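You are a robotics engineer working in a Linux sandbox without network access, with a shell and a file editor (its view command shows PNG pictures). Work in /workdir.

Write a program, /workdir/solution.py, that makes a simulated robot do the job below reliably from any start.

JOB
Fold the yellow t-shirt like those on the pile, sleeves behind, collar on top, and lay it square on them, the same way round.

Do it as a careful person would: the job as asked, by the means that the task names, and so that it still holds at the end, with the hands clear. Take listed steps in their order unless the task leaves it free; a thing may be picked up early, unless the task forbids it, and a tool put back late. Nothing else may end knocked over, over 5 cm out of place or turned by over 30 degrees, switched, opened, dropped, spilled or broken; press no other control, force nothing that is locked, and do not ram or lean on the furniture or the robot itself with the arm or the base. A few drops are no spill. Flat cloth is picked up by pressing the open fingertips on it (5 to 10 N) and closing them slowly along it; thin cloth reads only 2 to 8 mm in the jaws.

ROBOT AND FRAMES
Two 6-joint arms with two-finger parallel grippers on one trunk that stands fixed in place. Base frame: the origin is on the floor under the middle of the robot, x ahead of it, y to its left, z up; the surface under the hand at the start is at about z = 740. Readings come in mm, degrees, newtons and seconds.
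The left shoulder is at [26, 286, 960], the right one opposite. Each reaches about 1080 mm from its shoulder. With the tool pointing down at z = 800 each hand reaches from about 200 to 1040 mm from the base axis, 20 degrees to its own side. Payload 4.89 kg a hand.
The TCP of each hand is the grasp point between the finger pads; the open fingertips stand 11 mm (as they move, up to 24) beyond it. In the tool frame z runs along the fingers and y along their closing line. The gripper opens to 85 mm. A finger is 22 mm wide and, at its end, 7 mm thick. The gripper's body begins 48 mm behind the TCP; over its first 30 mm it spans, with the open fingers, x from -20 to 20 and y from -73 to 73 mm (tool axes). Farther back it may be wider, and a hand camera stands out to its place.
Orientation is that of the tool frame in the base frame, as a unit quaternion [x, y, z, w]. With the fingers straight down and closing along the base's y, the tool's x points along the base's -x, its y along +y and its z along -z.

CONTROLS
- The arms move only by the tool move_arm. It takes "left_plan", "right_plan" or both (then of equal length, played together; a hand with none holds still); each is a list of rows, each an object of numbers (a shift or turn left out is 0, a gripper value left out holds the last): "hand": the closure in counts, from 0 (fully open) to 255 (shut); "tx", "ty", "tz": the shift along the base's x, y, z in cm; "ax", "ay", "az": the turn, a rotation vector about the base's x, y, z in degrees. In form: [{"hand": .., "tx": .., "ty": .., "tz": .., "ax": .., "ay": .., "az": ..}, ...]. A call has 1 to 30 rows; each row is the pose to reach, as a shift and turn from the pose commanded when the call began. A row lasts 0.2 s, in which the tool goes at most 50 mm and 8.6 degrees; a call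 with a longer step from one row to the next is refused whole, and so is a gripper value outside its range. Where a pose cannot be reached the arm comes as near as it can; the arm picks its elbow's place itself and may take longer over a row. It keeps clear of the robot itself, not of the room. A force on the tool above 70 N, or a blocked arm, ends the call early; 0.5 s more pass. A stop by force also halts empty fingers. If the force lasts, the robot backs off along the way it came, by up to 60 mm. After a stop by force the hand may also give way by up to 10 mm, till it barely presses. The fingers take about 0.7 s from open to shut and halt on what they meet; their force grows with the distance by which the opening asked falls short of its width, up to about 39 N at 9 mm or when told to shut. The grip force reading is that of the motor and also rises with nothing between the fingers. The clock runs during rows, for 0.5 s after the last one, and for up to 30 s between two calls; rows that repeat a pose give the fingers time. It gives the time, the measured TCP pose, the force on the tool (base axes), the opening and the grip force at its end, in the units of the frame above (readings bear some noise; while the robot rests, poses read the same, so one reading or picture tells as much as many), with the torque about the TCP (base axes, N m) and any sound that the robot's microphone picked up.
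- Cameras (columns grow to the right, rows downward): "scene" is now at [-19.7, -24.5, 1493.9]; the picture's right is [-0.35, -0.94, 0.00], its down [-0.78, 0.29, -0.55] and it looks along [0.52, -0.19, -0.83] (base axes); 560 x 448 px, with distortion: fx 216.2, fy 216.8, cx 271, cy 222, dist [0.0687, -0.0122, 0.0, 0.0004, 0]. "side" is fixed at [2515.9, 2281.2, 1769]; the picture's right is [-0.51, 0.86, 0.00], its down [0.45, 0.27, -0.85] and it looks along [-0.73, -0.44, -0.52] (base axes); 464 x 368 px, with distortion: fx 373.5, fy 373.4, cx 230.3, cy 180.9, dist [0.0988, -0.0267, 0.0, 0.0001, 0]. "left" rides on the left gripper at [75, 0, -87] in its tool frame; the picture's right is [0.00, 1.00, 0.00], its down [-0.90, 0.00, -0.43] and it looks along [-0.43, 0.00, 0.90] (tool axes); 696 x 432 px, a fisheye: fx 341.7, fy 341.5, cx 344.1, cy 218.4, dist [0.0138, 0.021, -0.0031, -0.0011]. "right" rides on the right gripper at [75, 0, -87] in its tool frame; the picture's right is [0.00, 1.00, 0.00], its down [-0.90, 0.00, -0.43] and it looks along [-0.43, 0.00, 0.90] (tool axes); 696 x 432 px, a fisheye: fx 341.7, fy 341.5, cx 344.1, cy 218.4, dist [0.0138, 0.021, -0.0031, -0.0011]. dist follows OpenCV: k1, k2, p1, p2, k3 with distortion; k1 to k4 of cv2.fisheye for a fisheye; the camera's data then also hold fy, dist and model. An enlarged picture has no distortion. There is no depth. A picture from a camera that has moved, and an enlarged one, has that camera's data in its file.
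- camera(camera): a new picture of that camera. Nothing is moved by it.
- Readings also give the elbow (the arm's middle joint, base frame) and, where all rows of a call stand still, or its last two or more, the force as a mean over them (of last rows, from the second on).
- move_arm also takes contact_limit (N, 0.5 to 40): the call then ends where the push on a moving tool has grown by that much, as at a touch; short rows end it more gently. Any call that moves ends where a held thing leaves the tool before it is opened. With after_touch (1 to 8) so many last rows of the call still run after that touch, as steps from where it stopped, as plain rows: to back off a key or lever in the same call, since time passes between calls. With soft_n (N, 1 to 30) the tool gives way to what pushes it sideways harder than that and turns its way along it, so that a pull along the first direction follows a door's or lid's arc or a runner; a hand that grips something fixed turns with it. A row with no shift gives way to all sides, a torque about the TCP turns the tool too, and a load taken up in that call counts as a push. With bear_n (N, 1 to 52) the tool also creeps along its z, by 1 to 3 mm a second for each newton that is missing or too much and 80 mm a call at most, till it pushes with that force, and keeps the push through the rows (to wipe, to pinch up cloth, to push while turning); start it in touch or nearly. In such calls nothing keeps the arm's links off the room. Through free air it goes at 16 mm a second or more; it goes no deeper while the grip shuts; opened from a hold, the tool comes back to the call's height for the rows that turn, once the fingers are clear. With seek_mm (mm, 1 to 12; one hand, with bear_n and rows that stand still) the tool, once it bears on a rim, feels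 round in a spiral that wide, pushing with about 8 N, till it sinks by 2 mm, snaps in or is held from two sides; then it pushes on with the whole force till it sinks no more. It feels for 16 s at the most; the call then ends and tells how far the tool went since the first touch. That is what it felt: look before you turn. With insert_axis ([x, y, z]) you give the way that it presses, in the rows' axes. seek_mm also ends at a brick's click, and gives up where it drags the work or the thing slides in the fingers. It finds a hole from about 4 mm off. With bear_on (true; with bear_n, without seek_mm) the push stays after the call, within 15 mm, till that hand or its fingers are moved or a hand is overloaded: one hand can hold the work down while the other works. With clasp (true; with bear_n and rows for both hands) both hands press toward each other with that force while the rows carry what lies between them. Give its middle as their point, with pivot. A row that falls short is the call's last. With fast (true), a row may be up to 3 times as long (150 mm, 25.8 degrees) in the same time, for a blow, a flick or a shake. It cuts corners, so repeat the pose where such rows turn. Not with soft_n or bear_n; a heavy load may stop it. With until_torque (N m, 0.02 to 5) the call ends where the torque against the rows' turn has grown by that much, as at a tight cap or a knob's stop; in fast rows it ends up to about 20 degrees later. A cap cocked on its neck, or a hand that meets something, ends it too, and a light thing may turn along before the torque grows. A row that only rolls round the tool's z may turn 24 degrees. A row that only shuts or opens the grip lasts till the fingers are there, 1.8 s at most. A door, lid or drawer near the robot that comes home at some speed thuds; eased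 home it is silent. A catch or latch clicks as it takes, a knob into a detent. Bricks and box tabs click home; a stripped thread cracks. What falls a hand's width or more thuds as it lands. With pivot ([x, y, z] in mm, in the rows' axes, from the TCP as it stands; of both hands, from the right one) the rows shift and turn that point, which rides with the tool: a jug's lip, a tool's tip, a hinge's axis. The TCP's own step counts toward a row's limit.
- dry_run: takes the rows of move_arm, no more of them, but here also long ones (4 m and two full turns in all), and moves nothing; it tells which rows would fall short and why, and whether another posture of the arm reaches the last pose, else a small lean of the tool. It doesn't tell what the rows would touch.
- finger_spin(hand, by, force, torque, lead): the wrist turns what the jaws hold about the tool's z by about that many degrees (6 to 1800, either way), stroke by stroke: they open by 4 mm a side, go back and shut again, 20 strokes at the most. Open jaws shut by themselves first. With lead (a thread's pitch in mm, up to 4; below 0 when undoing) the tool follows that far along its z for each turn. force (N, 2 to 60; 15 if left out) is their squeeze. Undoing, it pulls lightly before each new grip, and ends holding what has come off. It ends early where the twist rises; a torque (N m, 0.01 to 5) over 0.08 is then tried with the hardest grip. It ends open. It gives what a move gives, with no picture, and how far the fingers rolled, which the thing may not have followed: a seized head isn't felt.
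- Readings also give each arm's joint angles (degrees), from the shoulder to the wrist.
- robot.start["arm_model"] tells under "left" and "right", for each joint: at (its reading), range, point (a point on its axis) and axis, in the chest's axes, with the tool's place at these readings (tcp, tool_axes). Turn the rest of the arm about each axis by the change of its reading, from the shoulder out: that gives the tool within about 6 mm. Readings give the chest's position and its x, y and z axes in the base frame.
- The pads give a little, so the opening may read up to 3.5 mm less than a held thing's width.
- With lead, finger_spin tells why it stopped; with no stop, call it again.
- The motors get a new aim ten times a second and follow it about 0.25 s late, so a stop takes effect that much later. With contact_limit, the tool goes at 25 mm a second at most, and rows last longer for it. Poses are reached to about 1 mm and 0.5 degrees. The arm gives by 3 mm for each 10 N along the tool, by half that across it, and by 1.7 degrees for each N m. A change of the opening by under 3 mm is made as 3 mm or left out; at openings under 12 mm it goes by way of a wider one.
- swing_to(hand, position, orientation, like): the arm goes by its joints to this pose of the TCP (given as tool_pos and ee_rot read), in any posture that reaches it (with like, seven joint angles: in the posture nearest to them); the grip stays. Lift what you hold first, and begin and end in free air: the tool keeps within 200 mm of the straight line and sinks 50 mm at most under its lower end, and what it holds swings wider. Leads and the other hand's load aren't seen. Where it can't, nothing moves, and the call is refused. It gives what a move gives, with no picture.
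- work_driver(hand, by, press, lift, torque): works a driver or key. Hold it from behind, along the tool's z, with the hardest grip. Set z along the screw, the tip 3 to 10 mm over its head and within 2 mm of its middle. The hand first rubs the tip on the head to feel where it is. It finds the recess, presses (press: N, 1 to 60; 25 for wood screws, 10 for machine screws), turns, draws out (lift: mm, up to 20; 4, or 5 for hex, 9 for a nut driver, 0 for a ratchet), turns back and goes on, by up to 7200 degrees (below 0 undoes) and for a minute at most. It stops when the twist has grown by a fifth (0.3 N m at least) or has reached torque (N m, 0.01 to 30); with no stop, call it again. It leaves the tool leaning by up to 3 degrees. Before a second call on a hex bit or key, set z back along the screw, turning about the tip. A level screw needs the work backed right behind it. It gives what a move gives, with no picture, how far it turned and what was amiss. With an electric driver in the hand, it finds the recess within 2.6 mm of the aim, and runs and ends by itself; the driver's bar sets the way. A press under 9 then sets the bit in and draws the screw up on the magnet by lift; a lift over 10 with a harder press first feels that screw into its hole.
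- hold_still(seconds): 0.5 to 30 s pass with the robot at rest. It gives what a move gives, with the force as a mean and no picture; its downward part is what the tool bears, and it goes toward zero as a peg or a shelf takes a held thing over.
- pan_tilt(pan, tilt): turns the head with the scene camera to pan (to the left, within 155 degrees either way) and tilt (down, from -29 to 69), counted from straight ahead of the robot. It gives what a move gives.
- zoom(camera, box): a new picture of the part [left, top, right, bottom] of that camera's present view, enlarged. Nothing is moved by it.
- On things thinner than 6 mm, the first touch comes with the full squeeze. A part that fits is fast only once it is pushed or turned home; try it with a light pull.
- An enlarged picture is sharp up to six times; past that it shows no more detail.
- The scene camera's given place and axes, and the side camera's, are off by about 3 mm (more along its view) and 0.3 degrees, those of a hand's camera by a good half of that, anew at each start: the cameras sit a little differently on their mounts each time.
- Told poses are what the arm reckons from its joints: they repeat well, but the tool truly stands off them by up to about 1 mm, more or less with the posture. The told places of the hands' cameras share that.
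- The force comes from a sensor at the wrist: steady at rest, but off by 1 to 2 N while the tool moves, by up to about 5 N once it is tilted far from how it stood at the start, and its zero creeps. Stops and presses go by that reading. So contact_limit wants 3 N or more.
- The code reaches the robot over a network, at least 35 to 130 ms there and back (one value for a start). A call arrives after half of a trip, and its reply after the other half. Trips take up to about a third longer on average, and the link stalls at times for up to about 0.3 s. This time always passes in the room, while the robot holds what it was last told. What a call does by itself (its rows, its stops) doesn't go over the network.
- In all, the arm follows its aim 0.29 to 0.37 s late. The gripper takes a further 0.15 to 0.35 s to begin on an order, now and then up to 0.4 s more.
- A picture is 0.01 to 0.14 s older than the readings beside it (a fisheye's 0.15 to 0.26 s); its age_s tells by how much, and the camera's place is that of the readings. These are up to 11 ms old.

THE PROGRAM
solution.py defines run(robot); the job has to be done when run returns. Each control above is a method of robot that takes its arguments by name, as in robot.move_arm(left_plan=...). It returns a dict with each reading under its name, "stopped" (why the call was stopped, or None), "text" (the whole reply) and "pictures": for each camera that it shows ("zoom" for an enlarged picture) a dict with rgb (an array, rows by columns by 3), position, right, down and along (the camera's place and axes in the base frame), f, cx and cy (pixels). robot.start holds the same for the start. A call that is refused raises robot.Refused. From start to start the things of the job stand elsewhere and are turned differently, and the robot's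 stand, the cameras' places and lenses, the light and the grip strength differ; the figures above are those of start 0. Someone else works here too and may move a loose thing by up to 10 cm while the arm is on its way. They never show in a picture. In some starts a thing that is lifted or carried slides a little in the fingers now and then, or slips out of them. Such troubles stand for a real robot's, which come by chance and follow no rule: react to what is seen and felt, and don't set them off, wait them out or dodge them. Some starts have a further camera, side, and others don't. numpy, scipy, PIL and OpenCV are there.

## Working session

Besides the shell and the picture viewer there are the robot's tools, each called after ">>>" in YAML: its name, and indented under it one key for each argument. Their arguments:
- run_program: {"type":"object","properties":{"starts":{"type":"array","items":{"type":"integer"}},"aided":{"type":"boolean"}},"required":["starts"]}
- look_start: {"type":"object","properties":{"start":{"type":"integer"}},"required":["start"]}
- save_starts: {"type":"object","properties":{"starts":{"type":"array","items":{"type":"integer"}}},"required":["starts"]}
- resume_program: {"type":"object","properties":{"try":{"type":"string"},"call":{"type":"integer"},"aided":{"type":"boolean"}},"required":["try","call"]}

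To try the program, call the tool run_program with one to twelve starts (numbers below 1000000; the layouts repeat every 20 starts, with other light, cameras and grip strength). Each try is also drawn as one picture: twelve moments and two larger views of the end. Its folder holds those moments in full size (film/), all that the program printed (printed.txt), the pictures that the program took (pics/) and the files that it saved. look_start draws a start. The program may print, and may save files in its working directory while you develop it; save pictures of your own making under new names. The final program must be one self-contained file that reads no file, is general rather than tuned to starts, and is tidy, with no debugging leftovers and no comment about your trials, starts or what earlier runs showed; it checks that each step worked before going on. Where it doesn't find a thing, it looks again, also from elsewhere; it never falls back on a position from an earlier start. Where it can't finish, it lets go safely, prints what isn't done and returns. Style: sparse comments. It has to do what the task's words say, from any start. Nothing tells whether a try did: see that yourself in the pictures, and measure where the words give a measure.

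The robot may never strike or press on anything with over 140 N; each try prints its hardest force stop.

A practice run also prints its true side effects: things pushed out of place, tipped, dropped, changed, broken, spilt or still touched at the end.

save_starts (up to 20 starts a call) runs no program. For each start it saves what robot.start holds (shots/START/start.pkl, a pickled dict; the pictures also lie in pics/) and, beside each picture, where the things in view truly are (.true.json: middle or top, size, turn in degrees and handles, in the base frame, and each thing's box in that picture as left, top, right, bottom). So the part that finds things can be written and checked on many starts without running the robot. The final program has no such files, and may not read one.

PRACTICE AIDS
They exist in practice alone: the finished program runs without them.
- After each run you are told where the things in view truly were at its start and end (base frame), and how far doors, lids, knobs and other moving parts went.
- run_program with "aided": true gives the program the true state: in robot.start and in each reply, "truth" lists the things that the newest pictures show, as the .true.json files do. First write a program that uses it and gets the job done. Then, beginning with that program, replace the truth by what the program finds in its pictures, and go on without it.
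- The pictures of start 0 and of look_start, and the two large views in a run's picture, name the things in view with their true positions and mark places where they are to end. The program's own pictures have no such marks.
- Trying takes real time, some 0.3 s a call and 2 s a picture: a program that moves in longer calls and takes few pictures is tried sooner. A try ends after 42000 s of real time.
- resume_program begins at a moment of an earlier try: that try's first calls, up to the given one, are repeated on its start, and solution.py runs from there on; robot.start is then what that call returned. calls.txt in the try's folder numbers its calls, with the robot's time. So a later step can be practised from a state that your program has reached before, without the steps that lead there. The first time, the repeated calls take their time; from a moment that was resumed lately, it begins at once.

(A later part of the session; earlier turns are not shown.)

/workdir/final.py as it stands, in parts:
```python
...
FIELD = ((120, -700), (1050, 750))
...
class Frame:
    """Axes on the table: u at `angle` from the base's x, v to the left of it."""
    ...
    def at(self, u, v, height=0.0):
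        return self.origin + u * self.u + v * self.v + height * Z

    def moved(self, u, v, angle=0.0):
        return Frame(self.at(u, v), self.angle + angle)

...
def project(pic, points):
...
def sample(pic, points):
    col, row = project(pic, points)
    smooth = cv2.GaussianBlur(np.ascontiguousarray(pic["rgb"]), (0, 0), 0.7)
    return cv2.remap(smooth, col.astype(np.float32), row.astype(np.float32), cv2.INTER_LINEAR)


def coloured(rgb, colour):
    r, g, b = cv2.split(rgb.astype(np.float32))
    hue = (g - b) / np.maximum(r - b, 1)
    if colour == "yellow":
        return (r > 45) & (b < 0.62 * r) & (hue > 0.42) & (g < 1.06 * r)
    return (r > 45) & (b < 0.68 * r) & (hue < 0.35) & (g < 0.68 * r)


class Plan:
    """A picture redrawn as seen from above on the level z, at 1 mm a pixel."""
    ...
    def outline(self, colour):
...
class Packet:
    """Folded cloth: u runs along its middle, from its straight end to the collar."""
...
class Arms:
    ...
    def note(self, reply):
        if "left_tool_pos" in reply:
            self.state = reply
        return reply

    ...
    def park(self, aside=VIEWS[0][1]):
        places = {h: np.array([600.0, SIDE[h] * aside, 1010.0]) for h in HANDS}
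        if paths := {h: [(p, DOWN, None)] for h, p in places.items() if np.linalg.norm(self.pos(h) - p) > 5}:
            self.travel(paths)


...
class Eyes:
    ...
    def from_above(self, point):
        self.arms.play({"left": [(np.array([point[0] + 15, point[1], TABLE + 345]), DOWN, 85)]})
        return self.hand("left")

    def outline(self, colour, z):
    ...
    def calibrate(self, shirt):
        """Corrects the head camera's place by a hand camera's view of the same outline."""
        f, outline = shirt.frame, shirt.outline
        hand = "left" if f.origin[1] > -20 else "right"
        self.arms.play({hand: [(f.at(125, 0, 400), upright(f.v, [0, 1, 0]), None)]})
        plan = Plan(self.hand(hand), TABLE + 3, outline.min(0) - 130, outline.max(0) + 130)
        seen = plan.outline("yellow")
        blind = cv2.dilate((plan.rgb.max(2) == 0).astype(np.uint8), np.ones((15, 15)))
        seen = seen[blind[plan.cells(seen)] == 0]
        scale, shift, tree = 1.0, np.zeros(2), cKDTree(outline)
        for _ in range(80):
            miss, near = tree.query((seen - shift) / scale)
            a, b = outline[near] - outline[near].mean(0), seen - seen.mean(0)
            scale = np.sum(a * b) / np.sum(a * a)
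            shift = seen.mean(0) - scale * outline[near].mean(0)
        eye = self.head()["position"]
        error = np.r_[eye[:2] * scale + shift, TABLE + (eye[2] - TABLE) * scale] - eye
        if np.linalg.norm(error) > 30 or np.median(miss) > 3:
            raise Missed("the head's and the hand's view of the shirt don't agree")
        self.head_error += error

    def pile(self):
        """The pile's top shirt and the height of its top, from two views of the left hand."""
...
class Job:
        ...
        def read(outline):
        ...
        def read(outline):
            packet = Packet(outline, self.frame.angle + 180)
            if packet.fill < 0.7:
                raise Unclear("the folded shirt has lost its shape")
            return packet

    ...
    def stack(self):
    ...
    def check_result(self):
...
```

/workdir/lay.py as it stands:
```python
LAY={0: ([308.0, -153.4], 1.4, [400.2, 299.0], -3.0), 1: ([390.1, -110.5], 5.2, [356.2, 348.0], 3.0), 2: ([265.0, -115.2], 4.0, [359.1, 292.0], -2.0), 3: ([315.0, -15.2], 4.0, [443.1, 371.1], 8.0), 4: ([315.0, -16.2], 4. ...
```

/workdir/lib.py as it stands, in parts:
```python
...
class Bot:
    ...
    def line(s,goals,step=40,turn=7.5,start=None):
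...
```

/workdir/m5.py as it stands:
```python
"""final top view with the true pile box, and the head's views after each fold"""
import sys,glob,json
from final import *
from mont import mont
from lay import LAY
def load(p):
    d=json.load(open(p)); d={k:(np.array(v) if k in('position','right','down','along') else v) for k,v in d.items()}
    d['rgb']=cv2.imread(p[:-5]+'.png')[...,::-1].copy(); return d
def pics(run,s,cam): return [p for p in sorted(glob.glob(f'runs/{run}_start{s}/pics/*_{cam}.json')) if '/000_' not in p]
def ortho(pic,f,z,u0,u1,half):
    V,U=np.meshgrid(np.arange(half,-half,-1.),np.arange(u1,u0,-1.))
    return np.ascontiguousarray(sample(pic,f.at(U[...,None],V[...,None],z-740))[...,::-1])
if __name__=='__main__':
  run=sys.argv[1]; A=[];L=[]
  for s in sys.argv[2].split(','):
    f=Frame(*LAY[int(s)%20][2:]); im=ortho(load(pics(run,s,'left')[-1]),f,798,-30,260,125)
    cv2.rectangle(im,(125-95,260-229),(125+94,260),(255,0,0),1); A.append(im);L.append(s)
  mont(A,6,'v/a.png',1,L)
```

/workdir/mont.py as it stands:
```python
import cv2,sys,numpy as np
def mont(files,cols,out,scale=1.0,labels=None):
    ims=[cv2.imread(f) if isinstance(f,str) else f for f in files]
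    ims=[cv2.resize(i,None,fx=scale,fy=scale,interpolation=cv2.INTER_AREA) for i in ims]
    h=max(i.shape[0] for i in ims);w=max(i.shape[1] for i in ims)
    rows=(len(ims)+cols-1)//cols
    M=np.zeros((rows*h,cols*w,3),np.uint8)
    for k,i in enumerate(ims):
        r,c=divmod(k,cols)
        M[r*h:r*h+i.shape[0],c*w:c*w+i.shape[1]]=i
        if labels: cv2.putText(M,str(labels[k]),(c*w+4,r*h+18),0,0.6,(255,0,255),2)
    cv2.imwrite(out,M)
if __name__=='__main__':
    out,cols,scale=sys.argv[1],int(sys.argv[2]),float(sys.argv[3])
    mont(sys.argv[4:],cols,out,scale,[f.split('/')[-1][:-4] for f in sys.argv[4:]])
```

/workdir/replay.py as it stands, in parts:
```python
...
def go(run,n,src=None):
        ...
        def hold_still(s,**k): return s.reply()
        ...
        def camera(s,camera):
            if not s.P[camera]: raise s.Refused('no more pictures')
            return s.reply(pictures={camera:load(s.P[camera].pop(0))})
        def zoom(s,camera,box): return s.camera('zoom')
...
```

View /workdir/v/a.png

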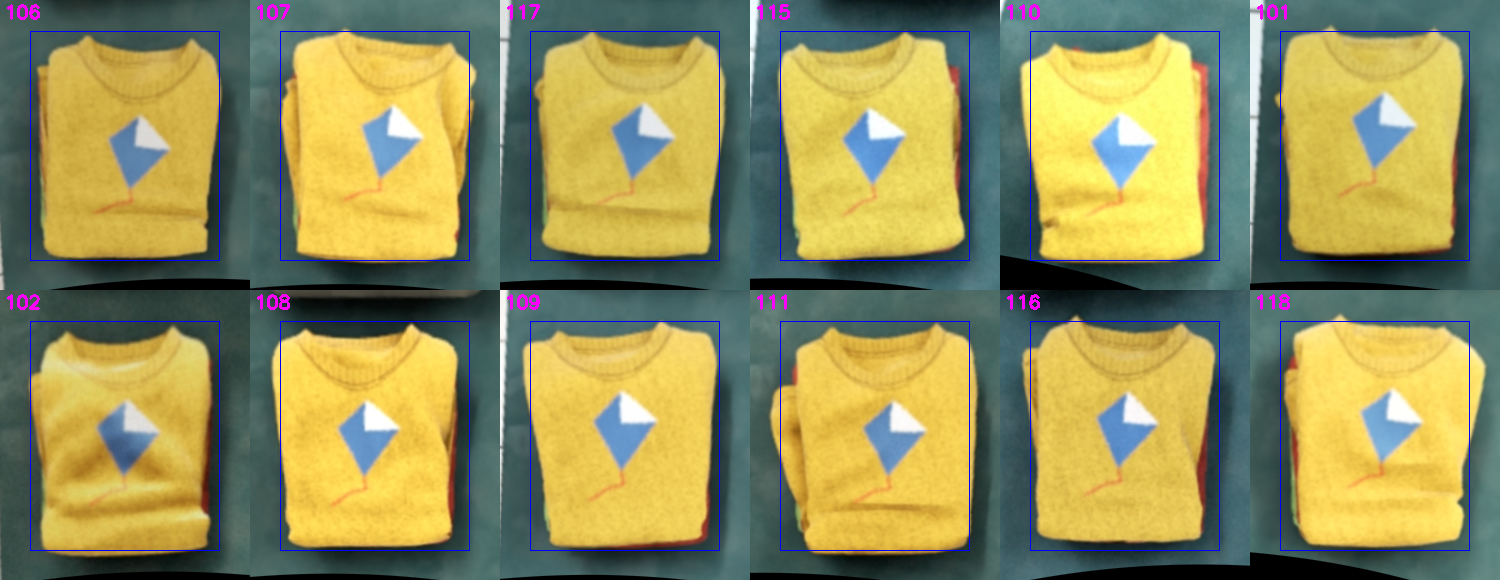

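```bash
cd /workdir && python3 m5.py 015 60,61,63,64,67,69,70,72,73,74,76,77 && cp v/a.png v/b.png && python3 m5.py 027 81,82,85,86,88,89,91,95,96,97,98 && python3 -c "
import cv2,numpy as np
a=cv2.imread('v/a.png');b=cv2.imread('v/b.png')
cv2.imwrite('v/c.png',np.vstack([b,a]))"; cat m6.py m8.py mkexp.py show.py
```

```text
from m5 import *
run=sys.argv[1]; R=[[],[],[]];L=[]
for s in sys.argv[2].split(','):
    Zs=[load(p) for p in pics(run,s,'zoom')]; ok=[]
    for z in Zs:
        try: o=Plan(z,746,*FIELD).outline('yellow'); ok.append((z,o,cv2.contourArea(o.astype('f4')),np.ptp(o,axis=0)))
        except Unclear: pass
    st=[[x for x in ok if 260<x[3][1]<430 and x[3][0]>400],[x for x in ok if x[3][1]<260 and x[3][0]>400],[x for x in ok if x[3][0]<300 and x[2]>30000]]
    for k in range(3):
        if st[k]:
            z,o,_,_=st[k][0]; c=o[o[:,0]<o[:,0].min()+25][:,1]; f=Frame((o[:,0].min(),(c.min()+c.max())/2),LAY[int(s)%20][1])
            R[k].append(ortho(z,f,746,-15,255,118))
        else: R[k].append(np.zeros((270,236,3),'u1'))
    L.append(s)
n=len(L); mont(sum(R,[]),n,'v/a.png',min(1,7/n),L*3)
from m5 import *
A=[];L=[]
for run,ss in [a.split(':') for a in sys.argv[1:]]:
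  for s in ss.split(','):
    S=pics(run,s,'scene'); Zs=pics(run,s,'zoom')
    pk=Packet(Plan(load(Zs[-1]),749,*FIELD).outline('yellow'),180+LAY[int(s)%20][1]+(22 if s=='97' else 0)); f=pk.frame.moved(pk.length,0,180)
    hang=pk.length-30; clear=hang+42+35
    v,drop=np.meshgrid(np.arange(130.,-130,-1),np.arange(-20.,240))
    im=np.ascontiguousarray(sample(load(S[-1]),f.at(0.2*hang+12,v[...,None],clear-drop[...,None]))[...,::-1])
    pf=Frame(*LAY[int(s)%20][2:]); fin=coloured(ortho(load(pics(run,s,'left')[-1]),pf,798,-30,260,150)[...,::-1],'yellow')
    A.append(im); L.append(f'{s} w{np.ptp(np.where(fin.any(0))[0])}')
o=np.argsort([int(l.split('w')[1]) for l in L]); mont([A[i] for i in o],9,'v/a.png',.75,[L[i] for i in o])
"""writes solution.py = final.py with run() replaced by a side-fold experiment"""
import sys
from lay import LAY
def make(start,body,**par):
    s=open('final.py').read(); s=s[:s.index('def run(robot):')]
    s+=f'''
LAY={LAY!r}
PAR={par!r}
globals().update(PAR)
def snap(job,c):
    r=job.arms.robot
    p=job.arms.note(r.camera(camera="scene"))["pictures"]["scene"]
    col,row=project(p,c)
    r.zoom(camera="scene",box=[int(col-45),int(row-40),int(col+45),int(row+40)])
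def setup(robot):
    job=Job(robot); a=job.arms; a.note(robot.hold_still(seconds=0.5)) if "left_tool_pos" not in robot.start else None
    tips={{h:a.pos(h)+a.rot(h).apply([0,0,TIP]) for h in HANDS}}
    hem,cuff=sorted(HANDS,key=lambda h:-tips[h][0]); side=SIDE[hem]
    y=a.rot(hem).apply([0,1,0]); y*=np.sign(y[1]); ang=np.degrees(np.arctan2(y[1],y[0]))-90
    f=Frame(tips[hem],ang).moved(-410,-side*(166.5-28+2))
    grips={{}}
    for h in HANDS:
        n=a.rot(h).apply([0,1,0]); n[2]=0; n=unit(n)*np.sign(n@f.v*side)
        held=tips[h]-2*n; held[2]=TABLE
        grips[h]=Grip(held+28*n,n,upright(n,f.v))
    print('cuff at',f.local(grips[cuff].held).round(),'side',side)
    return job,a,f,side,hem,cuff,grips
def run(robot):
    job,a,f,side,hem,cuff,grips=setup(robot)
    out=side*f.v; line=f.at(0,side*85.5); c=f.at(110,side*30,20)
'''+body
    open('solution.py','w').write(s)
BASE='''
    P={hem:fold_path(grips[hem],line,out,14,SIDE_SLACK,13),cuff:fold_path(grips[cuff],line,out,14,SIDE_SLACK,CUFF_HEIGHT,CUFF_PULL,CUFF_LEAN,side*CUFF_YAW)}
'''
STEP='''
    for i,j in((0,6),(6,9),(9,11),(11,14)):
        a.play({h:p[i:j] for h,p in P.items()}); snap(job,c)
    job.release(grips,-out); snap(job,c)
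'''
GO='''
    a.play(P); snap(job,c)
    job.release(grips,-out); snap(job,c)
'''
def look():
    s=open('final.py').read(); s=s[:s.index('def run(robot):')]
    s+='''
def run(robot):
    job=Job(robot); a=job.arms
    print({h:a.state[h+"_grip_width"] for h in HANDS})
    cuff=min(HANDS,key=lambda h:a.pos(h)[0]); c=a.pos(cuff)+a.rot(cuff).apply([0,0,40])
    p=a.note(robot.camera(camera="scene"))["pictures"]["scene"]; col,row=project(p,c)
    robot.zoom(camera="scene",box=[int(col-35),int(row-30),int(col+35),int(row+30)])
    robot.zoom(camera=cuff,box=[194,100,494,380])
'''
    open('solution.py','w').write(s)
def stroke(start,h=16,a0=(150,55),a1=(85,-55)):
    s=open('final.py').read(); s=s[:s.index('def run(robot):')]
    s+=f'''
def snap(job,c):
    r=job.arms.robot
    p=job.arms.note(r.camera(camera="scene"))["pictures"]["scene"]
    col,row=project(p,c)
    r.zoom(camera="scene",box=[int(col-40),int(row-36),int(col+40),int(row+36)])
def run(robot):
    job=Job(robot); a=job.arms
    cuff,hem=sorted(HANDS,key=lambda h:a.pos(h)[0]); side=SIDE[hem]
    f=Frame(*{LAY[start%20][:2]!r}).moved(3,side*5); c=f.at(110,side*10,15)
    job.release(HANDS,-side*f.v); snap(job,c)
    p,q=f.at({a0[0]},side*{a0[1]},{h}),f.at({a1[0]},side*{a1[1]},{h})
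    rot=upright(q-p,f.v)
    a.play({{cuff:[pose(p+60*Z,rot,0),pose(p,rot,0),pose(p,rot,0)]}})
    a.play({{cuff:[pose(q,rot,0),pose(q+50*Z,rot,0),pose(q+100*Z-side*60*f.v,rot,0)]}},25); snap(job,c)
'''
    open('solution.py','w').write(s)
def lift(body):
    s=open('final.py').read(); s=s[:s.index('def run(robot):')]
    s+='''
def snap(job,c):
    r=job.arms.robot
    p=job.arms.note(r.camera(camera="scene"))["pictures"]["scene"]
    col,row=project(p,c)
    r.zoom(camera="scene",box=[int(col-60),int(row-55),int(col+60),int(row+55)])
    print({h:job.arms.state[h+"_grip_width"] for h in HANDS})
def run(robot):
    job=Job(robot); a=job.arms
    L,R=(a.pos(h)+a.rot(h).apply([0,0,TIP]) for h in HANDS)
    hang=HANG; f=Frame((L+R)/2,np.degrees(np.arctan2(*(L-R)[1::-1]))-90).moved(-hang-2,0)
    class P: width=177
    job.pile=P; job.pile_height=42; clear=hang+42+35; c=f.at(100,0,110)
    lift=[(f, hang * (1 - 0.8 * t), hang * t + 25 * min(1, 3 * t), 0) for t in np.arange(1, 9) / 8]
    lift=job.both_hands([(f, hang, 12, 0), *lift, (f, 0.2 * hang, clear, 0)])
'''+body
    open('solution.py','w').write(s)
import sys,glob,cv2
from mont import mont
A=[];L=[];n=0
for r in sys.argv[1].split(','):
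  for d in sorted(glob.glob(f'runs/{r}_start*')):
    z=sorted(glob.glob(d+'/pics/*_zoom.png'))[-int(sys.argv[2]):]
    for p in z:
        i=cv2.imread(p); k=int(sys.argv[4]) if len(sys.argv)>4 else 280; A.append(cv2.resize(i,None,fx=k/i.shape[0],fy=k/i.shape[0],interpolation=cv2.INTER_AREA)); L.append(d[5:].replace('_start',':'))
mont(A,int(sys.argv[3]),'v/a.png',1,L)
```

View /workdir/v/c.png

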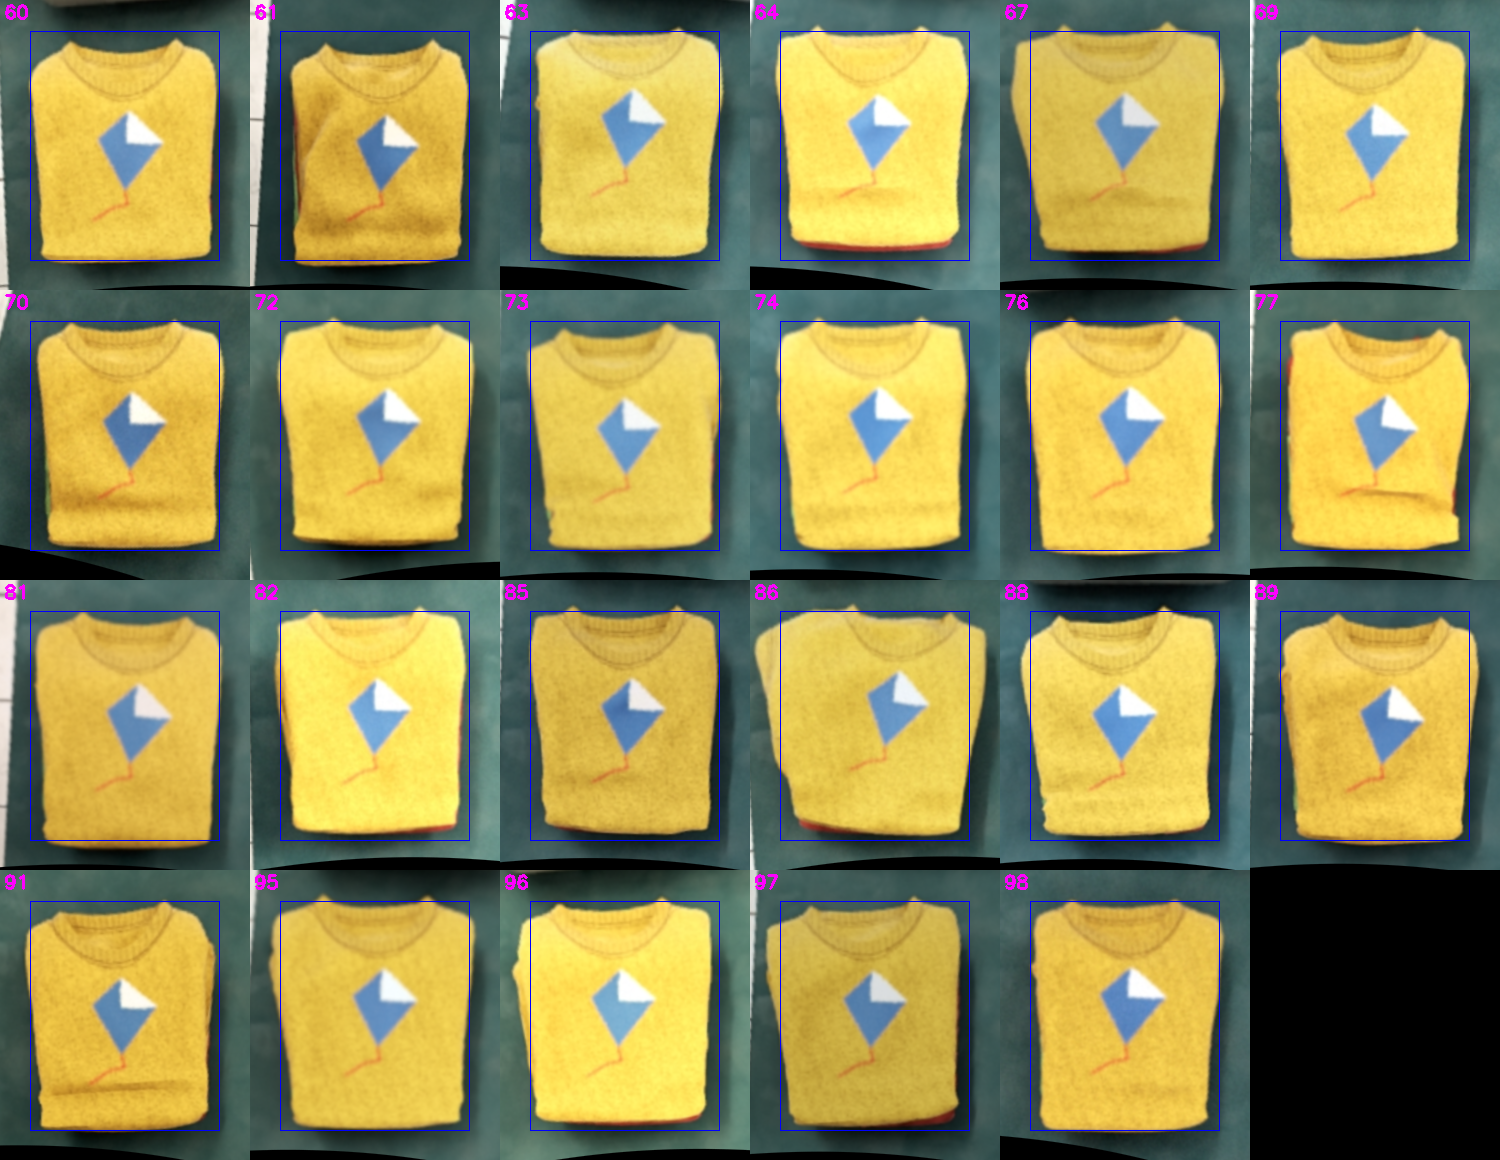

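View /workdir/runs/032_start111/film.png

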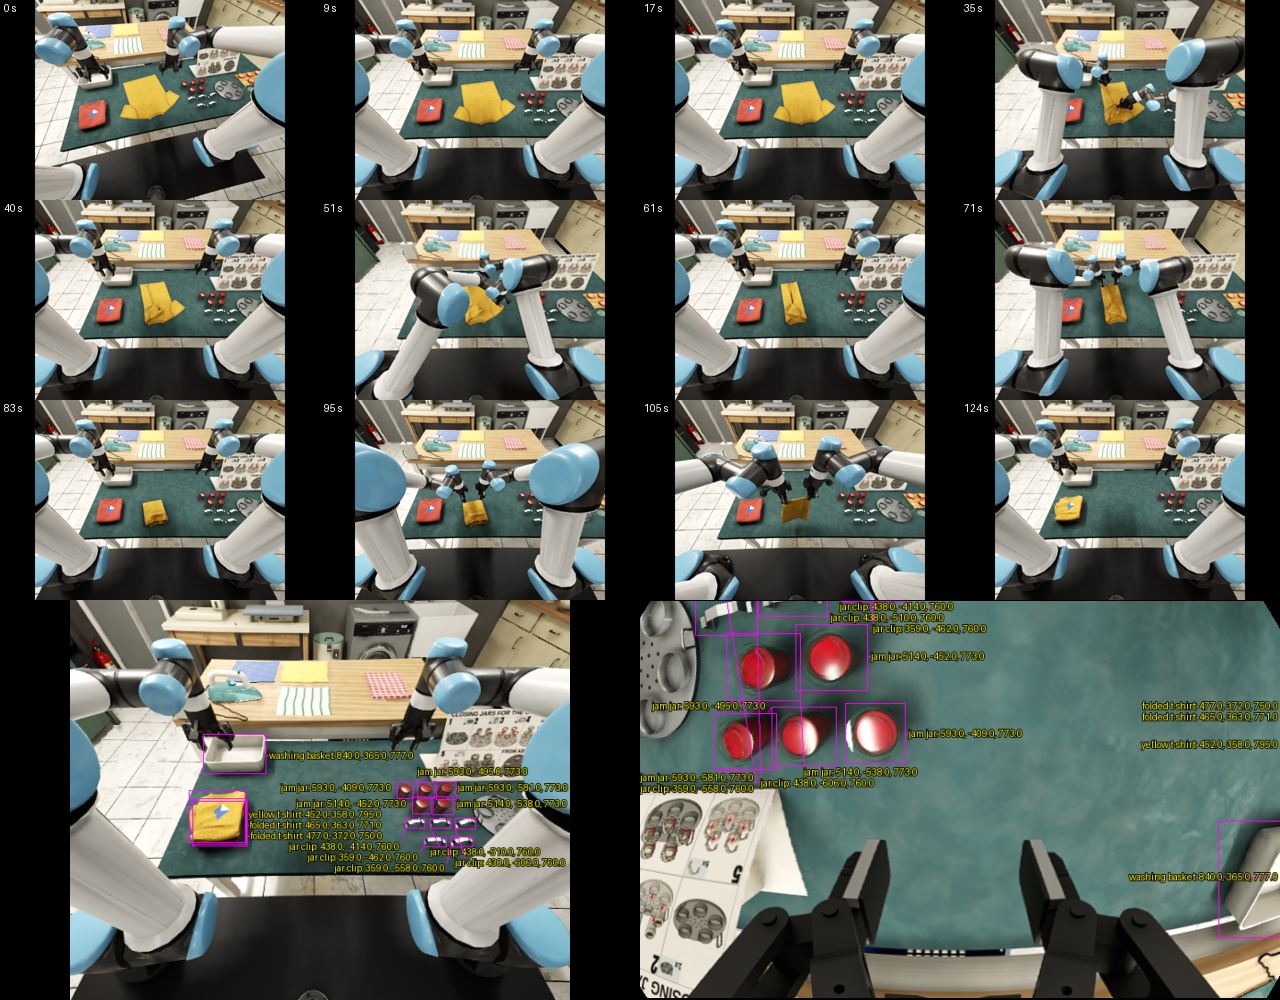

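```bash
cd /workdir && diff final_027.py final.py | grep -v '^---' | cut -c1-150 | head -90; ls runs | sed 's/_start.*//' | uniq -c | tr '\n' ' '; echo; cut -c1-110 runs/032_start111/calls.txt | sed -n 68,125p; cat replay.py
```

```text
24a25
> STROKE_HEIGHTS = 18, 25
26c27
< SIDE_INSET = 3
> SIDE_INSET = 4
150c151
<         """The area of that colour which lies more than `margin` outside the outline."""
>         """The area by which the cloth that lay within the outline now goes more than `margin` beyond it."""
155,156c156,163
<         outside = coloured(self.rgb, colour) & (self.rgb[..., 0] > 110) & (known == 0)
<         return int(cv2.morphologyEx(outside.astype(np.uint8), cv2.MORPH_OPEN, np.ones((7, 7))).sum())
>         known = known > 0
>         cloth = coloured(self.rgb, colour) & (self.rgb[..., 0] > 110)
>         if not np.any(cloth & known):
>             return 0
>         paleness = self.rgb[..., 2] / (self.rgb[..., 0] + 1.0)
>         cloth &= paleness < np.median(paleness[cloth & known]) + 0.13
>         parts = cv2.connectedComponents(cv2.morphologyEx(cloth.astype(np.uint8), cv2.MORPH_OPEN, np.ones((7, 7))))[1]
>         return int(np.sum(np.isin(parts, parts[known & (parts > 0)]) & ~known))
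306a314,316
>     def hand_for(self, path, hands):
>         return next((h for h in hands if self.reaches({h: path})), None)
> 
364c374
<         self.pan = None
>         self.pan = self.close = None
392,393c402,403
<         close = self.robot.zoom(camera="scene", box=[int(b) for b in box])["pictures"]["zoom"]
<         return Plan(self.corrected(close), z, low, high).outline(colour)
>         self.close = self.corrected(self.robot.zoom(camera="scene", box=[int(b) for b in box])["pictures"]["zoom"])
>         return Plan(self.close, z, low, high).outline(colour)
544a555
>         self.smooth_sleeve(side, STROKE_HEIGHTS[0])
546a558
>         self.smooth_sleeve(-side, STROKE_HEIGHTS[1])
719,730d730
<         self.smooth_sleeve(cuff_hand, side, height)
< 
<     def smooth_sleeve(self, hand, side, height):
<         """Strokes the sleeve toward the cuff's outer corner, which may have stayed turned up."""
<         f, v = self.frame, side * (self.side_line - 30)
<         outer, inner = self.shirt.cuff[:, 0]
<         start, end = f.at(inner - 50, v, height), f.at(outer - 25, -v, height)
<         rot = upright(end - start, f.v)
<         path = [pose(p, rot, 0) for p in (start + 60 * Z, start, start, end, end + 50 * Z)]
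<         path = {hand: [*path, pose(end + 100 * Z, rot, 55)]}
<         if self.arms.reaches(path):
<             self.arms.play(path, 25)
742c742
<         hand = next((h for h in HANDS[::side] if self.arms.reaches({h: [grip.above(100), grip.above(0)]})), None)
>         hand = self.arms.hand_for([grip.above(100), grip.above(0)], HANDS[::side])
751a752,768
>     def smooth_sleeve(self, side, height):
>         """Where the folded sleeve shows deep shadows, strokes it toward the cuff's outer corner."""
>         f, aside = self.frame, side * (self.side_line - 30)
>         outer, inner = self.shirt.cuff[:, 0]
>         u, v = np.meshgrid(outer + np.arange(46), side * np.arange(-28, 8))
>         green = sample(self.eyes.close, f.at(u[..., None], v[..., None], height - 7))[..., 1]
>         dark, usual, bright = np.percentile(cv2.GaussianBlur(green, (0, 0), 1.5), [2, 50, 98])
>         if bright - dark < 0.3 * usual:
>             return
>         start, end = f.at(inner - 50, aside, height), f.at(outer - 25, -aside, height)
>         rot = upright(end - start, f.v)
>         above = [pose(start + 100 * Z, rot, 0)]
>         stroke = [pose(p, rot, 0) for p in (start, start, end, end + 100 * Z)]
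>         if hand := self.arms.hand_for(above + stroke, HANDS[::-side]):
>             self.arms.play({hand: above})
>             self.arms.play({hand: stroke}, 25)
> 
798c815
<         f, bite = self.frame, 30
>         f, bite = self.frame, 36
      1 002       1 003       1 004       3 005      12 006      12 007       1 008      12 009      12 010      12 012       1 013      12 014      12 015       1 016       1 017       1 018       1 019       1 020       1 021       1 022       1 023       1 024       1 025       1 026      12 027       1 028       1 029       1 030       1 031      12 032 
68 61.2 s dry_run
69 64.9 s move_arm
70 64.9 s camera
71 66.3 s hold_still
72 66.4 s camera
73 66.5 s camera
74 67.8 s move_arm
75 69.1 s move_arm
76 71.2 s move_arm
77 71.3 s dry_run
78 76.1 s move_arm
79 76.2 s dry_run
80 78.9 s move_arm
81 79.0 s dry_run
82 82.5 s move_arm
83 82.5 s camera
84 82.8 s zoom
85 82.9 s camera
86 83.3 s zoom
87 84.8 s move_arm
88 85.9 s hold_still
89 85.9 s camera
90 87.4 s move_arm
91 88.5 s hold_still
92 88.6 s camera
93 90.2 s move_arm
94 90.5 s camera
95 90.8 s zoom
96 90.9 s dry_run
97 94.5 s move_arm
98 94.5 s camera
99 95.9 s hold_still
100 96.0 s camera
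101 96.1 s camera
102 97.4 s move_arm
103 98.7 s move_arm
104 100.7 s move_arm
105 103.6 s move_arm
106 104.7 s hold_still
107 104.8 s camera
108 104.9 s dry_run
109 105.0 s dry_run
110 105.0 s dry_run
111 105.1 s dry_run
112 109.0 s move_arm
113 110.7 s move_arm
114 113.5 s move_arm
115 113.6 s dry_run
116 115.7 s move_arm
117 115.7 s dry_run
118 120.3 s move_arm
119 121.8 s move_arm
120 122.9 s hold_still
121 122.9 s camera
122 124.5 s move_arm
"""replays a try's own pictures, in order, to its own program (ideal arms) and logs what it derived"""
import sys,glob,json,pickle,importlib.util,numpy as np,cv2,io,contextlib
from scipy.spatial.transform import Rotation as Rot
from m5 import load,ortho
from lay import LAY
def go(run,n,src=None):
    d=f'runs/{run}_start{n}'
    sp=importlib.util.spec_from_file_location('S',src or d+'/solution.py'); M=importlib.util.module_from_spec(sp); sp.loader.exec_module(M)
    out={'off':[]}
    class Robot:
        class Refused(Exception): pass
        def __init__(s):
            s.start=pickle.load(open(f'shots/{int(n)%20}/start.pkl','rb')); s.st={k:v for k,v in s.start.items() if k!='pictures'}
            s.P={c:[p for p in sorted(glob.glob(f'{d}/pics/*_{c}.json')) if '/000_' not in p] for c in('scene','zoom','left','right')}
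        def reply(s,**k): return dict(s.st,stopped=None,text='',**k)
        def pan_tilt(s,**k): return s.reply()
        def hold_still(s,**k): return s.reply()
        def dry_run(s,**k): return {'text':'every row is in reach'}
        def move_arm(s,bear_n=None,**k):
            assert len({len(v) for v in k.values()})==1
            for key,rows in k.items():
                h=key[:-5]; p0=np.array(s.st[h+'_tool_pos']); r0=Rot.from_quat(s.st[h+'_ee_rot']); pp,rp=p0,r0
                assert 1<=len(rows)<=30
                for r in rows:
                    p=p0+10*np.array([r.get(a,0) for a in('tx','ty','tz')]); q=Rot.from_rotvec([r.get(a,0) for a in('ax','ay','az')],degrees=True)*r0
                    assert np.linalg.norm(p-pp)<=50 and np.degrees((q*rp.inv()).magnitude())<=8.6; pp,rp=p,q
                    if 'hand' in r: s.st[h+'_grip_width']=max(4,85*(1-r['hand']/255))
                s.st[h+'_tool_pos']=list(p); s.st[h+'_ee_rot']=list(q.as_quat())
            return s.reply()
        def camera(s,camera):
            if not s.P[camera]: raise s.Refused('no more pictures')
            return s.reply(pictures={camera:load(s.P[camera].pop(0))})
        def zoom(s,camera,box): return s.camera('zoom')
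    ROOM={0:(30,0),1:(60,0),4:(0,15),8:(0,15),10:(45,15),11:(60,0),12:(15,0),13:(105,0),18:(0,30)}
    r=Robot()
    # which side went first: the left hand is at the hem (far) for the left side
    hov=load(r.P['right'][-4]) if len(r.P['right'])>=4 else None
    room=ROOM.get(int(n)%20,(0,0))
    if hov is not None: room=(0,room[1]) if hov['position'][0]>LAY[int(n)%20][0][0]+260 else (max(room[0],15),0)
    M.Job.room_needed=lambda s,side:room[side>0]
    def wrap(o,name,fn):
        old=getattr(o,name)
        def new(*a,**k): v=old(*a,**k); fn(v,*a); return v
        setattr(o,name,new)
    wrap(M,'hanging_skew',lambda v,*a:out.update(skew=round(v,1)))
    wrap(M.Eyes,'edge_offset',lambda v,*a:out['off'].append(int(v)))
    wrap(M.Job,'check_side',lambda v,*a:out.setdefault('side',[]).append(int(v)))
    wrap(M.Job,'find_packet',lambda v,*a:out.update(pk=(int(v.length),int(v.width),round(float(v.fill),2))))
    wrap(M.Plan,'strays',lambda v,*a:v and out.setdefault('stray',[]).append(v))
    pf=M.Frame(*LAY[int(n)%20][2:])
    wrap(M.Job,'measure_pile',lambda v,j:out.update(pile=(*[int(x) for x in pf.local(j.pile.middle)-[114.5,0]],round(float(j.pile.frame.angle-pf.angle),1),int(j.pile_height))))
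    with contextlib.redirect_stdout(io.StringIO()) as f: M.run(r)
    im=ortho(load([p for p in sorted(glob.glob(f'{d}/pics/*_left.json'))][-1]),pf,798,-30,260,150)
    m=M.coloured(im[...,::-1],'yellow'); V=np.arange(150,-150,-1); U=np.arange(260,-30,-1)
    if m.sum()>20000:
        out['mid']=[int((V[m[260-u]].max()+V[m[260-u]].min())/2) for u in(30,110,190)]
        out['w']=[int(np.ptp(V[m[260-u]])) for u in(30,110,190)]; out['v']=(int(V[m.any(0)].min()),int(V[m.any(0)].max())); out['u']=(int(U[m.any(1)].min()),int(U[m.any(1)].max()))
    t=f.getvalue()
    print(n,str(out).replace("'",'').replace(', ',',').replace('np.float64',''),'' if t.startswith('The shirt') else t[:90].replace('\n',' '))
if __name__=='__main__':
    for n in sys.argv[2].split(','): go(sys.argv[1],n,sys.argv[3] if len(sys.argv)>3 else None)
```

```bash
cd /workdir && cat > mk2.py <<'EOF'
"""writes solution.py = final.py with run() replaced by a last-step experiment"""
import sys,io,contextlib,json,os
import replay
from lay import LAY
def head_error(run,n):
    fn=f'v/he_{run}_{n}.json'
    if not os.path.exists(fn):
        src=open(f'runs/{run}_start{n}/solution.py').read().replace("self.head_error += error",f"self.head_error += error; open({fn!r},'w').write(str(self.head_error.tolist()))")
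        open('v/tmp_src.py','w').write(src)
        with contextlib.redirect_stdout(io.StringIO()): replay.go(run,n,'v/tmp_src.py')
    return json.load(open(fn))
def call_before_stack(run,n):
    L=[l.split() for l in open(f'runs/{run}_start{n}/calls.txt') if l[0].isdigit()]
    z=[int(l[0]) for l in L if l[3]=='zoom']
    return z[-2]
def make(run,n,reps=(),extra='',src='final.py',main='job.stack()'):
    s=open(src).read(); s=s[:s.index('def run(robot):')]
    for a,b in reps:
        assert s.count(a)==1,a
        s=s.replace(a,b)
    s+=f'''
def snap(job,c,w=60):
    r=job.arms.robot
    p=job.arms.note(r.camera(camera="scene"))["pictures"]["scene"]
    col,row=project(p,c)
    r.zoom(camera="scene",box=[int(col-w),int(row-w*.9),int(col+w),int(row+w*.9)])
{extra}
def views(job):
    a=job.arms; r=a.robot; f=job.pile.frame; m=job.pile.middle
    for s in(45,-45):
        job.eyes.from_above(m+[0,s]); 
        p=r.camera(camera="left")["pictures"]["left"]; col,row=project(p,np.r_[m[:2],800]); r.zoom(camera="left",box=[int(col-140),max(0,int(row-140)),int(col+140),int(row+140)])
    a.park(); snap(job,np.r_[m[:2],790],42)
def run(robot):
    job=Job(robot); a=job.arms; a.note(robot.hold_still(seconds=0.5))
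    job.eyes.head_error=np.array({head_error(run,n)!r}); job.eyes.pan=0
    job.frame=Frame(*{LAY[int(n)%20][:2]!r})
    {main}
    try: job.check_result()
    except Trouble as e: print(e)
    views(job)
'''
    open('solution.py','w').write(s); print('call',call_before_stack(run,n))
EOF
python3 -c "
import mk2
for n in (107,118,102,106): print(n,mk2.call_before_stack('032',n))
mk2.make('032',111,[('self.frame, 36','self.frame, 30')])"; head -3 runs/032_start111/calls.txt; cat lay.py | head -8; python3 -c "import ast;ast.parse(open('solution.py').read())"
```

```text
107 84
118 81
102 91
106 84
call 86
1 0.1 s dry_run
2 1.6 s move_arm
3 2.8 s pan_tilt
LAY={0: ([308.0, -153.4], 1.4, [400.2, 299.0], -3.0), 1: ([390.1, -110.5], 5.2, [356.2, 348.0], 3.0), 2: ([265.0, -115.2], 4.0, [359.1, 292.0], -2.0), 3: ([315.0, -15.2], 4.0, [443.1, 371.1], 8.0), 4: ([315.0, -16.2], 4.1, [415.1, 361.1], 8.0), 5: ([321.0, -15.3], 4.4, [432.1, 436.0], 2.0), 6: ([268.0, 0.9], 3.6, [370.3, 446.0], -4.0), 7: ([365.0, -15.2], 4.0, [408.1, 377.0], 2.0), 8: ([315.0, -66.2], 4.1, [459.1, 305.0], 2.0), 9: ([415.0, -16.2], 4.1, [509.1, 390.0], 2.0), 10: ([365.0, -116.2], 4.1, [369.9, 232.5], 15.0), 11: ([338.3, -98.9], 9.9, [351.6, 351.1], 6.0), 12: ([326.1, -92.0], 6.7, [309.1, 389.9], -8.0), 13: ([370.1, -167.6], 5.3, [385.1, 278.0], 2.0), 14: ([351.2, 8.1], 9.7, [414.3, 461.0], 4.0), 15: ([315.0, -66.2], 4.1, [440.4, 328.1], 5.0), 16: ([425.0, -53.0], 0.1, [545.3, 370.0], -4.0), 17: ([340.0, 46.8], 4.1, [402.2, 488.0], 3.0), 18: ([315.0, 33.8], 4.1, [402.1, 384.2], 11.0), 19: ([294.1, -34.4], 4.7, [352.6, 437.9], -6.0)}
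```

>>> resume_program:
  try: "032_start111"
  call: 86

```text
start 111: the program crashed; ended at 125 s after 39 calls; force stops 0; side effects: none; picture: runs/033_start111/film.png
truly, at the start (base frame, mm): yellow t-shirt middle [555.0, -61.0, 742.0], its own corners (two of the hem, then the upper outer ends) [[754.0, 143.0, 742.0], [812.0, -185.0, 742.0], [486.0, -329.0, 743.0], [398.0, 167.0, 743.0]], the middle of its top edge [355.0, -96.0, 742.0], 100% lying open; jam jar middle [593.0, -409.0, 773.0], turned -90.0 degrees; folded t-shirt middle [465.0, 363.0, 771.0], turned -84.0 degrees; jar clip middle [438.0, -414.0, 760.0], turned -84.0 degrees; jam jar middle [514.0, -452.0, 773.0], turned -90.0 degrees; folded t-shirt middle [477.0, 372.0, 750.0], turned -86.0 degrees; jam jar middle [593.0, -495.0, 773.0], turned -90.0 degrees; jar clip middle [359.0, -462.0, 760.0], turned -97.0 degrees; jar clip middle [438.0, -510.0, 760.0], turned -94.0 degrees; jam jar middle [514.0, -538.0, 773.0], turned -90.0 degrees; jam jar middle [593.0, -581.0, 773.0], turned -90.0 degrees; jar clip middle [359.0, -558.0, 760.0], turned -87.0 degrees
truly, at the end (base frame, mm): yellow t-shirt middle [459.0, 358.0, 795.0], its own corners (two of the hem, then the upper outer ends) [[529.0, 414.0, 786.0], [556.0, 316.0, 789.0], [495.0, 419.0, 796.0], [523.0, 315.0, 800.0]], the middle of its top edge [582.0, 360.0, 782.0], 28% lying open; jam jar middle [593.0, -409.0, 773.0], turned -90.0 degrees; jam jar middle [514.0, -452.0, 773.0], turned -90.0 degrees; jam jar middle [593.0, -495.0, 773.0], turned -90.0 degrees; jar clip middle [438.0, -414.0, 760.0], turned -84.0 degrees; folded t-shirt middle [465.0, 363.0, 771.0], turned -84.0 degrees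; jam jar middle [514.0, -538.0, 773.0], turned -90.0 degrees; folded t-shirt middle [477.0, 372.0, 750.0], turned -86.0 degrees; jam jar middle [593.0, -581.0, 773.0], turned -90.0 degrees; jar clip middle [438.0, -510.0, 760.0], turned -94.0 degrees; jar clip middle [359.0, -462.0, 760.0], turned -97.0 degrees; jar clip middle [438.0, -606.0, 760.0], turned -81.0 degrees; jar clip middle [359.0, -558.0, 760.0], turned -87.0 degrees
The shirt measures 236 x 187 mm, the pile 218 x 177 mm; edges within 16 mm, turned by 1 degrees.
Traceback (most recent call last):
  File "solution.py", line 887, in run
    views(job)
    ~~~~~^^^^^
  File "solution.py", line 877, in views
    job.eyes.from_above(m+[0,s]);
                        ~^~~~~~
ValueError: operands could not be broadcast together with shapes (3,) (2,)
```

```bash
cd /workdir && sed -i 's/m=job.pile.middle$/m=job.pile.middle[:2]/' mk2.py && python3 m5.py 033 111 && cp v/a.png v/x033.png && python3 -c "
import mk2
mk2.make('032',111,[('self.frame, 36','self.frame, 26')])"
```

```text
call 86
```

>>> resume_program:
  try: "032_start111"
  call: 86

```text
start 111: the program ran to its end; ended at 133 s after 52 calls; force stops 0; side effects: none; picture: runs/034_start111/film.png
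truly, at the start (base frame, mm): yellow t-shirt middle [555.0, -61.0, 742.0], its own corners (two of the hem, then the upper outer ends) [[754.0, 143.0, 742.0], [812.0, -185.0, 742.0], [486.0, -329.0, 743.0], [398.0, 167.0, 743.0]], the middle of its top edge [355.0, -96.0, 742.0], 100% lying open; jam jar middle [593.0, -409.0, 773.0], turned -90.0 degrees; folded t-shirt middle [465.0, 363.0, 771.0], turned -84.0 degrees; jar clip middle [438.0, -414.0, 760.0], turned -84.0 degrees; jam jar middle [514.0, -452.0, 773.0], turned -90.0 degrees; folded t-shirt middle [477.0, 372.0, 750.0], turned -86.0 degrees; jam jar middle [593.0, -495.0, 773.0], turned -90.0 degrees; jar clip middle [359.0, -462.0, 760.0], turned -97.0 degrees; jar clip middle [438.0, -510.0, 760.0], turned -94.0 degrees; jam jar middle [514.0, -538.0, 773.0], turned -90.0 degrees; jam jar middle [593.0, -581.0, 773.0], turned -90.0 degrees; jar clip middle [359.0, -558.0, 760.0], turned -87.0 degrees
truly, at the end (base frame, mm): yellow t-shirt middle [456.0, 358.0, 795.0], its own corners (two of the hem, then the upper outer ends) [[531.0, 431.0, 786.0], [555.0, 314.0, 794.0], [495.0, 417.0, 794.0], [519.0, 311.0, 801.0]], the middle of its top edge [573.0, 356.0, 783.0], 28% lying open; jam jar middle [593.0, -409.0, 773.0], turned -90.0 degrees; folded t-shirt middle [465.0, 363.0, 771.0], turned -84.0 degrees; jam jar middle [514.0, -452.0, 773.0], turned -90.0 degrees; jam jar middle [593.0, -495.0, 773.0], turned -90.0 degrees; folded t-shirt middle [477.0, 372.0, 750.0], turned -86.0 degrees; jar clip middle [438.0, -414.0, 760.0], turned -84.0 degrees; jam jar middle [514.0, -538.0, 773.0], turned -90.0 degrees; jam jar middle [593.0, -581.0, 773.0], turned -90.0 degrees; jar clip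 middle [438.0, -510.0, 760.0], turned -94.0 degrees; washing basket middle [840.0, 365.0, 777.0], turned -88.0 degrees; jar clip middle [359.0, -462.0, 760.0], turned -97.0 degrees; jar clip middle [438.0, -606.0, 760.0], turned -81.0 degrees; jar clip middle [359.0, -558.0, 760.0], turned -87.0 degrees
The shirt measures 236 x 192 mm, the pile 218 x 177 mm; edges within 14 mm, turned by 3 degrees.
```

```bash
cd /workdir && cat > m9.py <<'EOF'
"""per experiment: packet on the table, hanging, final top view, height map from stereo, head zoom"""
from m5 import *
import os
def height_map(p1,p2,f):
    zs=np.arange(772,830,1.0); C=[]
    for z in zs:
        I=[]
        for p in(p1,p2):
            g=np.log(ortho(p,f,z,-30,260,125).astype('f4')[...,1]+5); g=g-cv2.GaussianBlur(g,(0,0),3); I.append(g/np.sqrt(cv2.GaussianBlur(g*g,(0,0),5)+1e-5))
        C.append(cv2.GaussianBlur(I[0]*I[1],(0,0),6))
    C=np.array(C); return zs[C.argmax(0)],C.max(0)
def row(d):
    run,s=d.split('_start'); f=Frame(*LAY[int(s)%20][2:]); Zs=pics(run,s,'zoom'); S=pics(run,s,'scene')
    out=[]
    z=load(Zs[-4]) if len(Zs)>=4 else None
    k=[i for i,p in enumerate(Zs)]
    try:
        z=load(Zs[0]); pk=Packet(Plan(z,749,*FIELD).outline('yellow'),180+LAY[int(s)%20][1]); g=pk.frame.moved(pk.length,0,180); out.append(ortho(z,g,749,-30,260,125))
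        hang=pk.length-30; clear=hang+42+35
        v,drop=np.meshgrid(np.arange(125.,-125,-1),np.arange(-40.,250))
        out.append(np.ascontiguousarray(sample(load(S[-2]),g.at(0.2*hang+12,v[...,None],clear-drop[...,None]))[...,::-1]))
    except Exception as e: out+=[np.zeros((290,250,3),'u1')]*(2-len(out))
    p1,p2=load(Zs[-3]),load(Zs[-2])
    im=ortho(p1,f,798,-30,260,125); m=coloured(im[...,::-1],'yellow'); im2=ortho(p2,f,798,-30,260,125)
    for i in(im,im2): cv2.rectangle(i,(125-95,260-229),(125+94,260),(255,0,0),1)
    h,c=height_map(p1,p2,f); hm=cv2.applyColorMap(np.clip((h-782)*255/40,0,255).astype('u1'),cv2.COLORMAP_JET)
    mm=cv2.erode(cv2.morphologyEx(m.astype('u1'),cv2.MORPH_CLOSE,np.ones((61,61))),np.ones((21,21)))>0; hm[~mm]=0
    print(d,'h',np.percentile(h[mm]-782,[2,10,50,90,98]),'corr',c[mm].mean().round(2))
    out+=[im,im2,hm,cv2.resize(load(Zs[-1])['rgb'][...,::-1],(250,290))]
    return out
if __name__=='__main__':
    A=[];L=[]
    for r in sys.argv[1].split(','):
        for d in sorted(glob.glob(f'runs/{r}_start*')): A+=row(d[5:]); L+=[d[5:].replace('_start',':')]+['']*5
    mont(A,6,'v/a.png',1,L)
EOF
ls runs/034_start111/pics | grep png | tr '\n' ' '; python3 m9.py 034
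```

```text
101_zoom.png 103_scene.png 104_zoom.png 107_left.png 111_left.png 113_scene.png 114_zoom.png 117_scene.png 119_left.png 120_right.png 127_scene.png 144_left.png 147_left.png 148_left.png 149_zoom.png 153_left.png 154_left.png 155_zoom.png 157_scene.png 158_zoom.png 034_start111 h [-10.   5.  25.  31.  45.] corr 0.56
```

View /workdir/v/a.png

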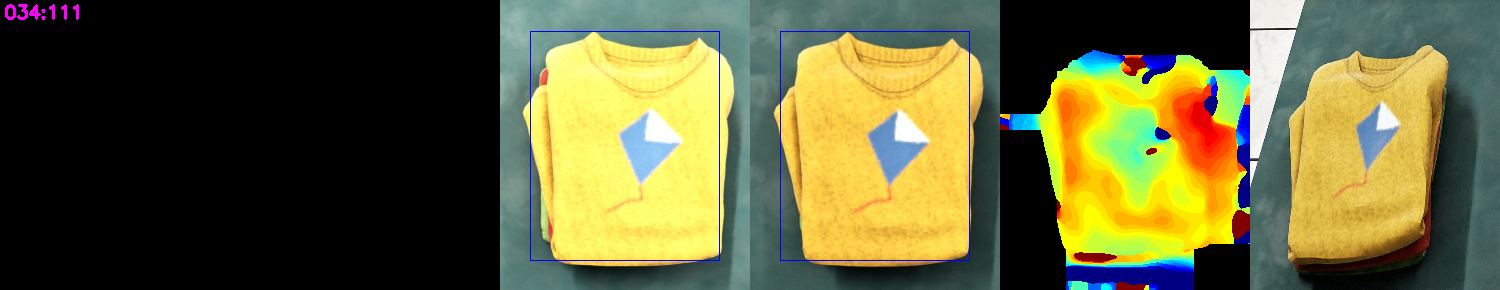

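```bash
cd /workdir && sed -i 's/z=load(Zs\[0\]); pk=/z=load(Zs[-4]); pk=/' m9.py && cat > m10.py <<'EOF'
"""whole strip after both sides, and packet on the table, with +-85 lines"""
from m5 import *
A=[];B=[];L=[]
for run,ss in [a.split(':') for a in sys.argv[1:]]:
  for s in ss.split(','):
    Zs=[load(p) for p in pics(run,s,'zoom')]; ok=[]
    for z in Zs:
        try: o=Plan(z,746,*FIELD).outline('yellow'); ok.append((z,o,cv2.contourArea(o.astype('f4')),np.ptp(o,axis=0)))
        except Unclear: pass
    z,o,_,_=[x for x in ok if x[3][1]<280 and x[3][0]>400][-1]
    pk=Packet(o,180+LAY[int(s)%20][1]); g=pk.frame.moved(pk.length,0,180)
    a=ortho(z,g,746,-10,470,110)
    z,o,_,_=[x for x in ok if x[3][0]<300 and x[2]>30000][-1]
    b=ortho(z,g,752,-10,250,110)
    im=np.vstack([a,b])
    for x in(25,195): cv2.line(im,(x,0),(x,800),(255,0,0),1)
    A.append(im);L.append(s)
mont(A,len(A),'v/a.png',min(1,7.5/len(A)),L)
EOF
python3 m10.py 032:106,107,117,102,111,116,118
```

```text
(no output)
```

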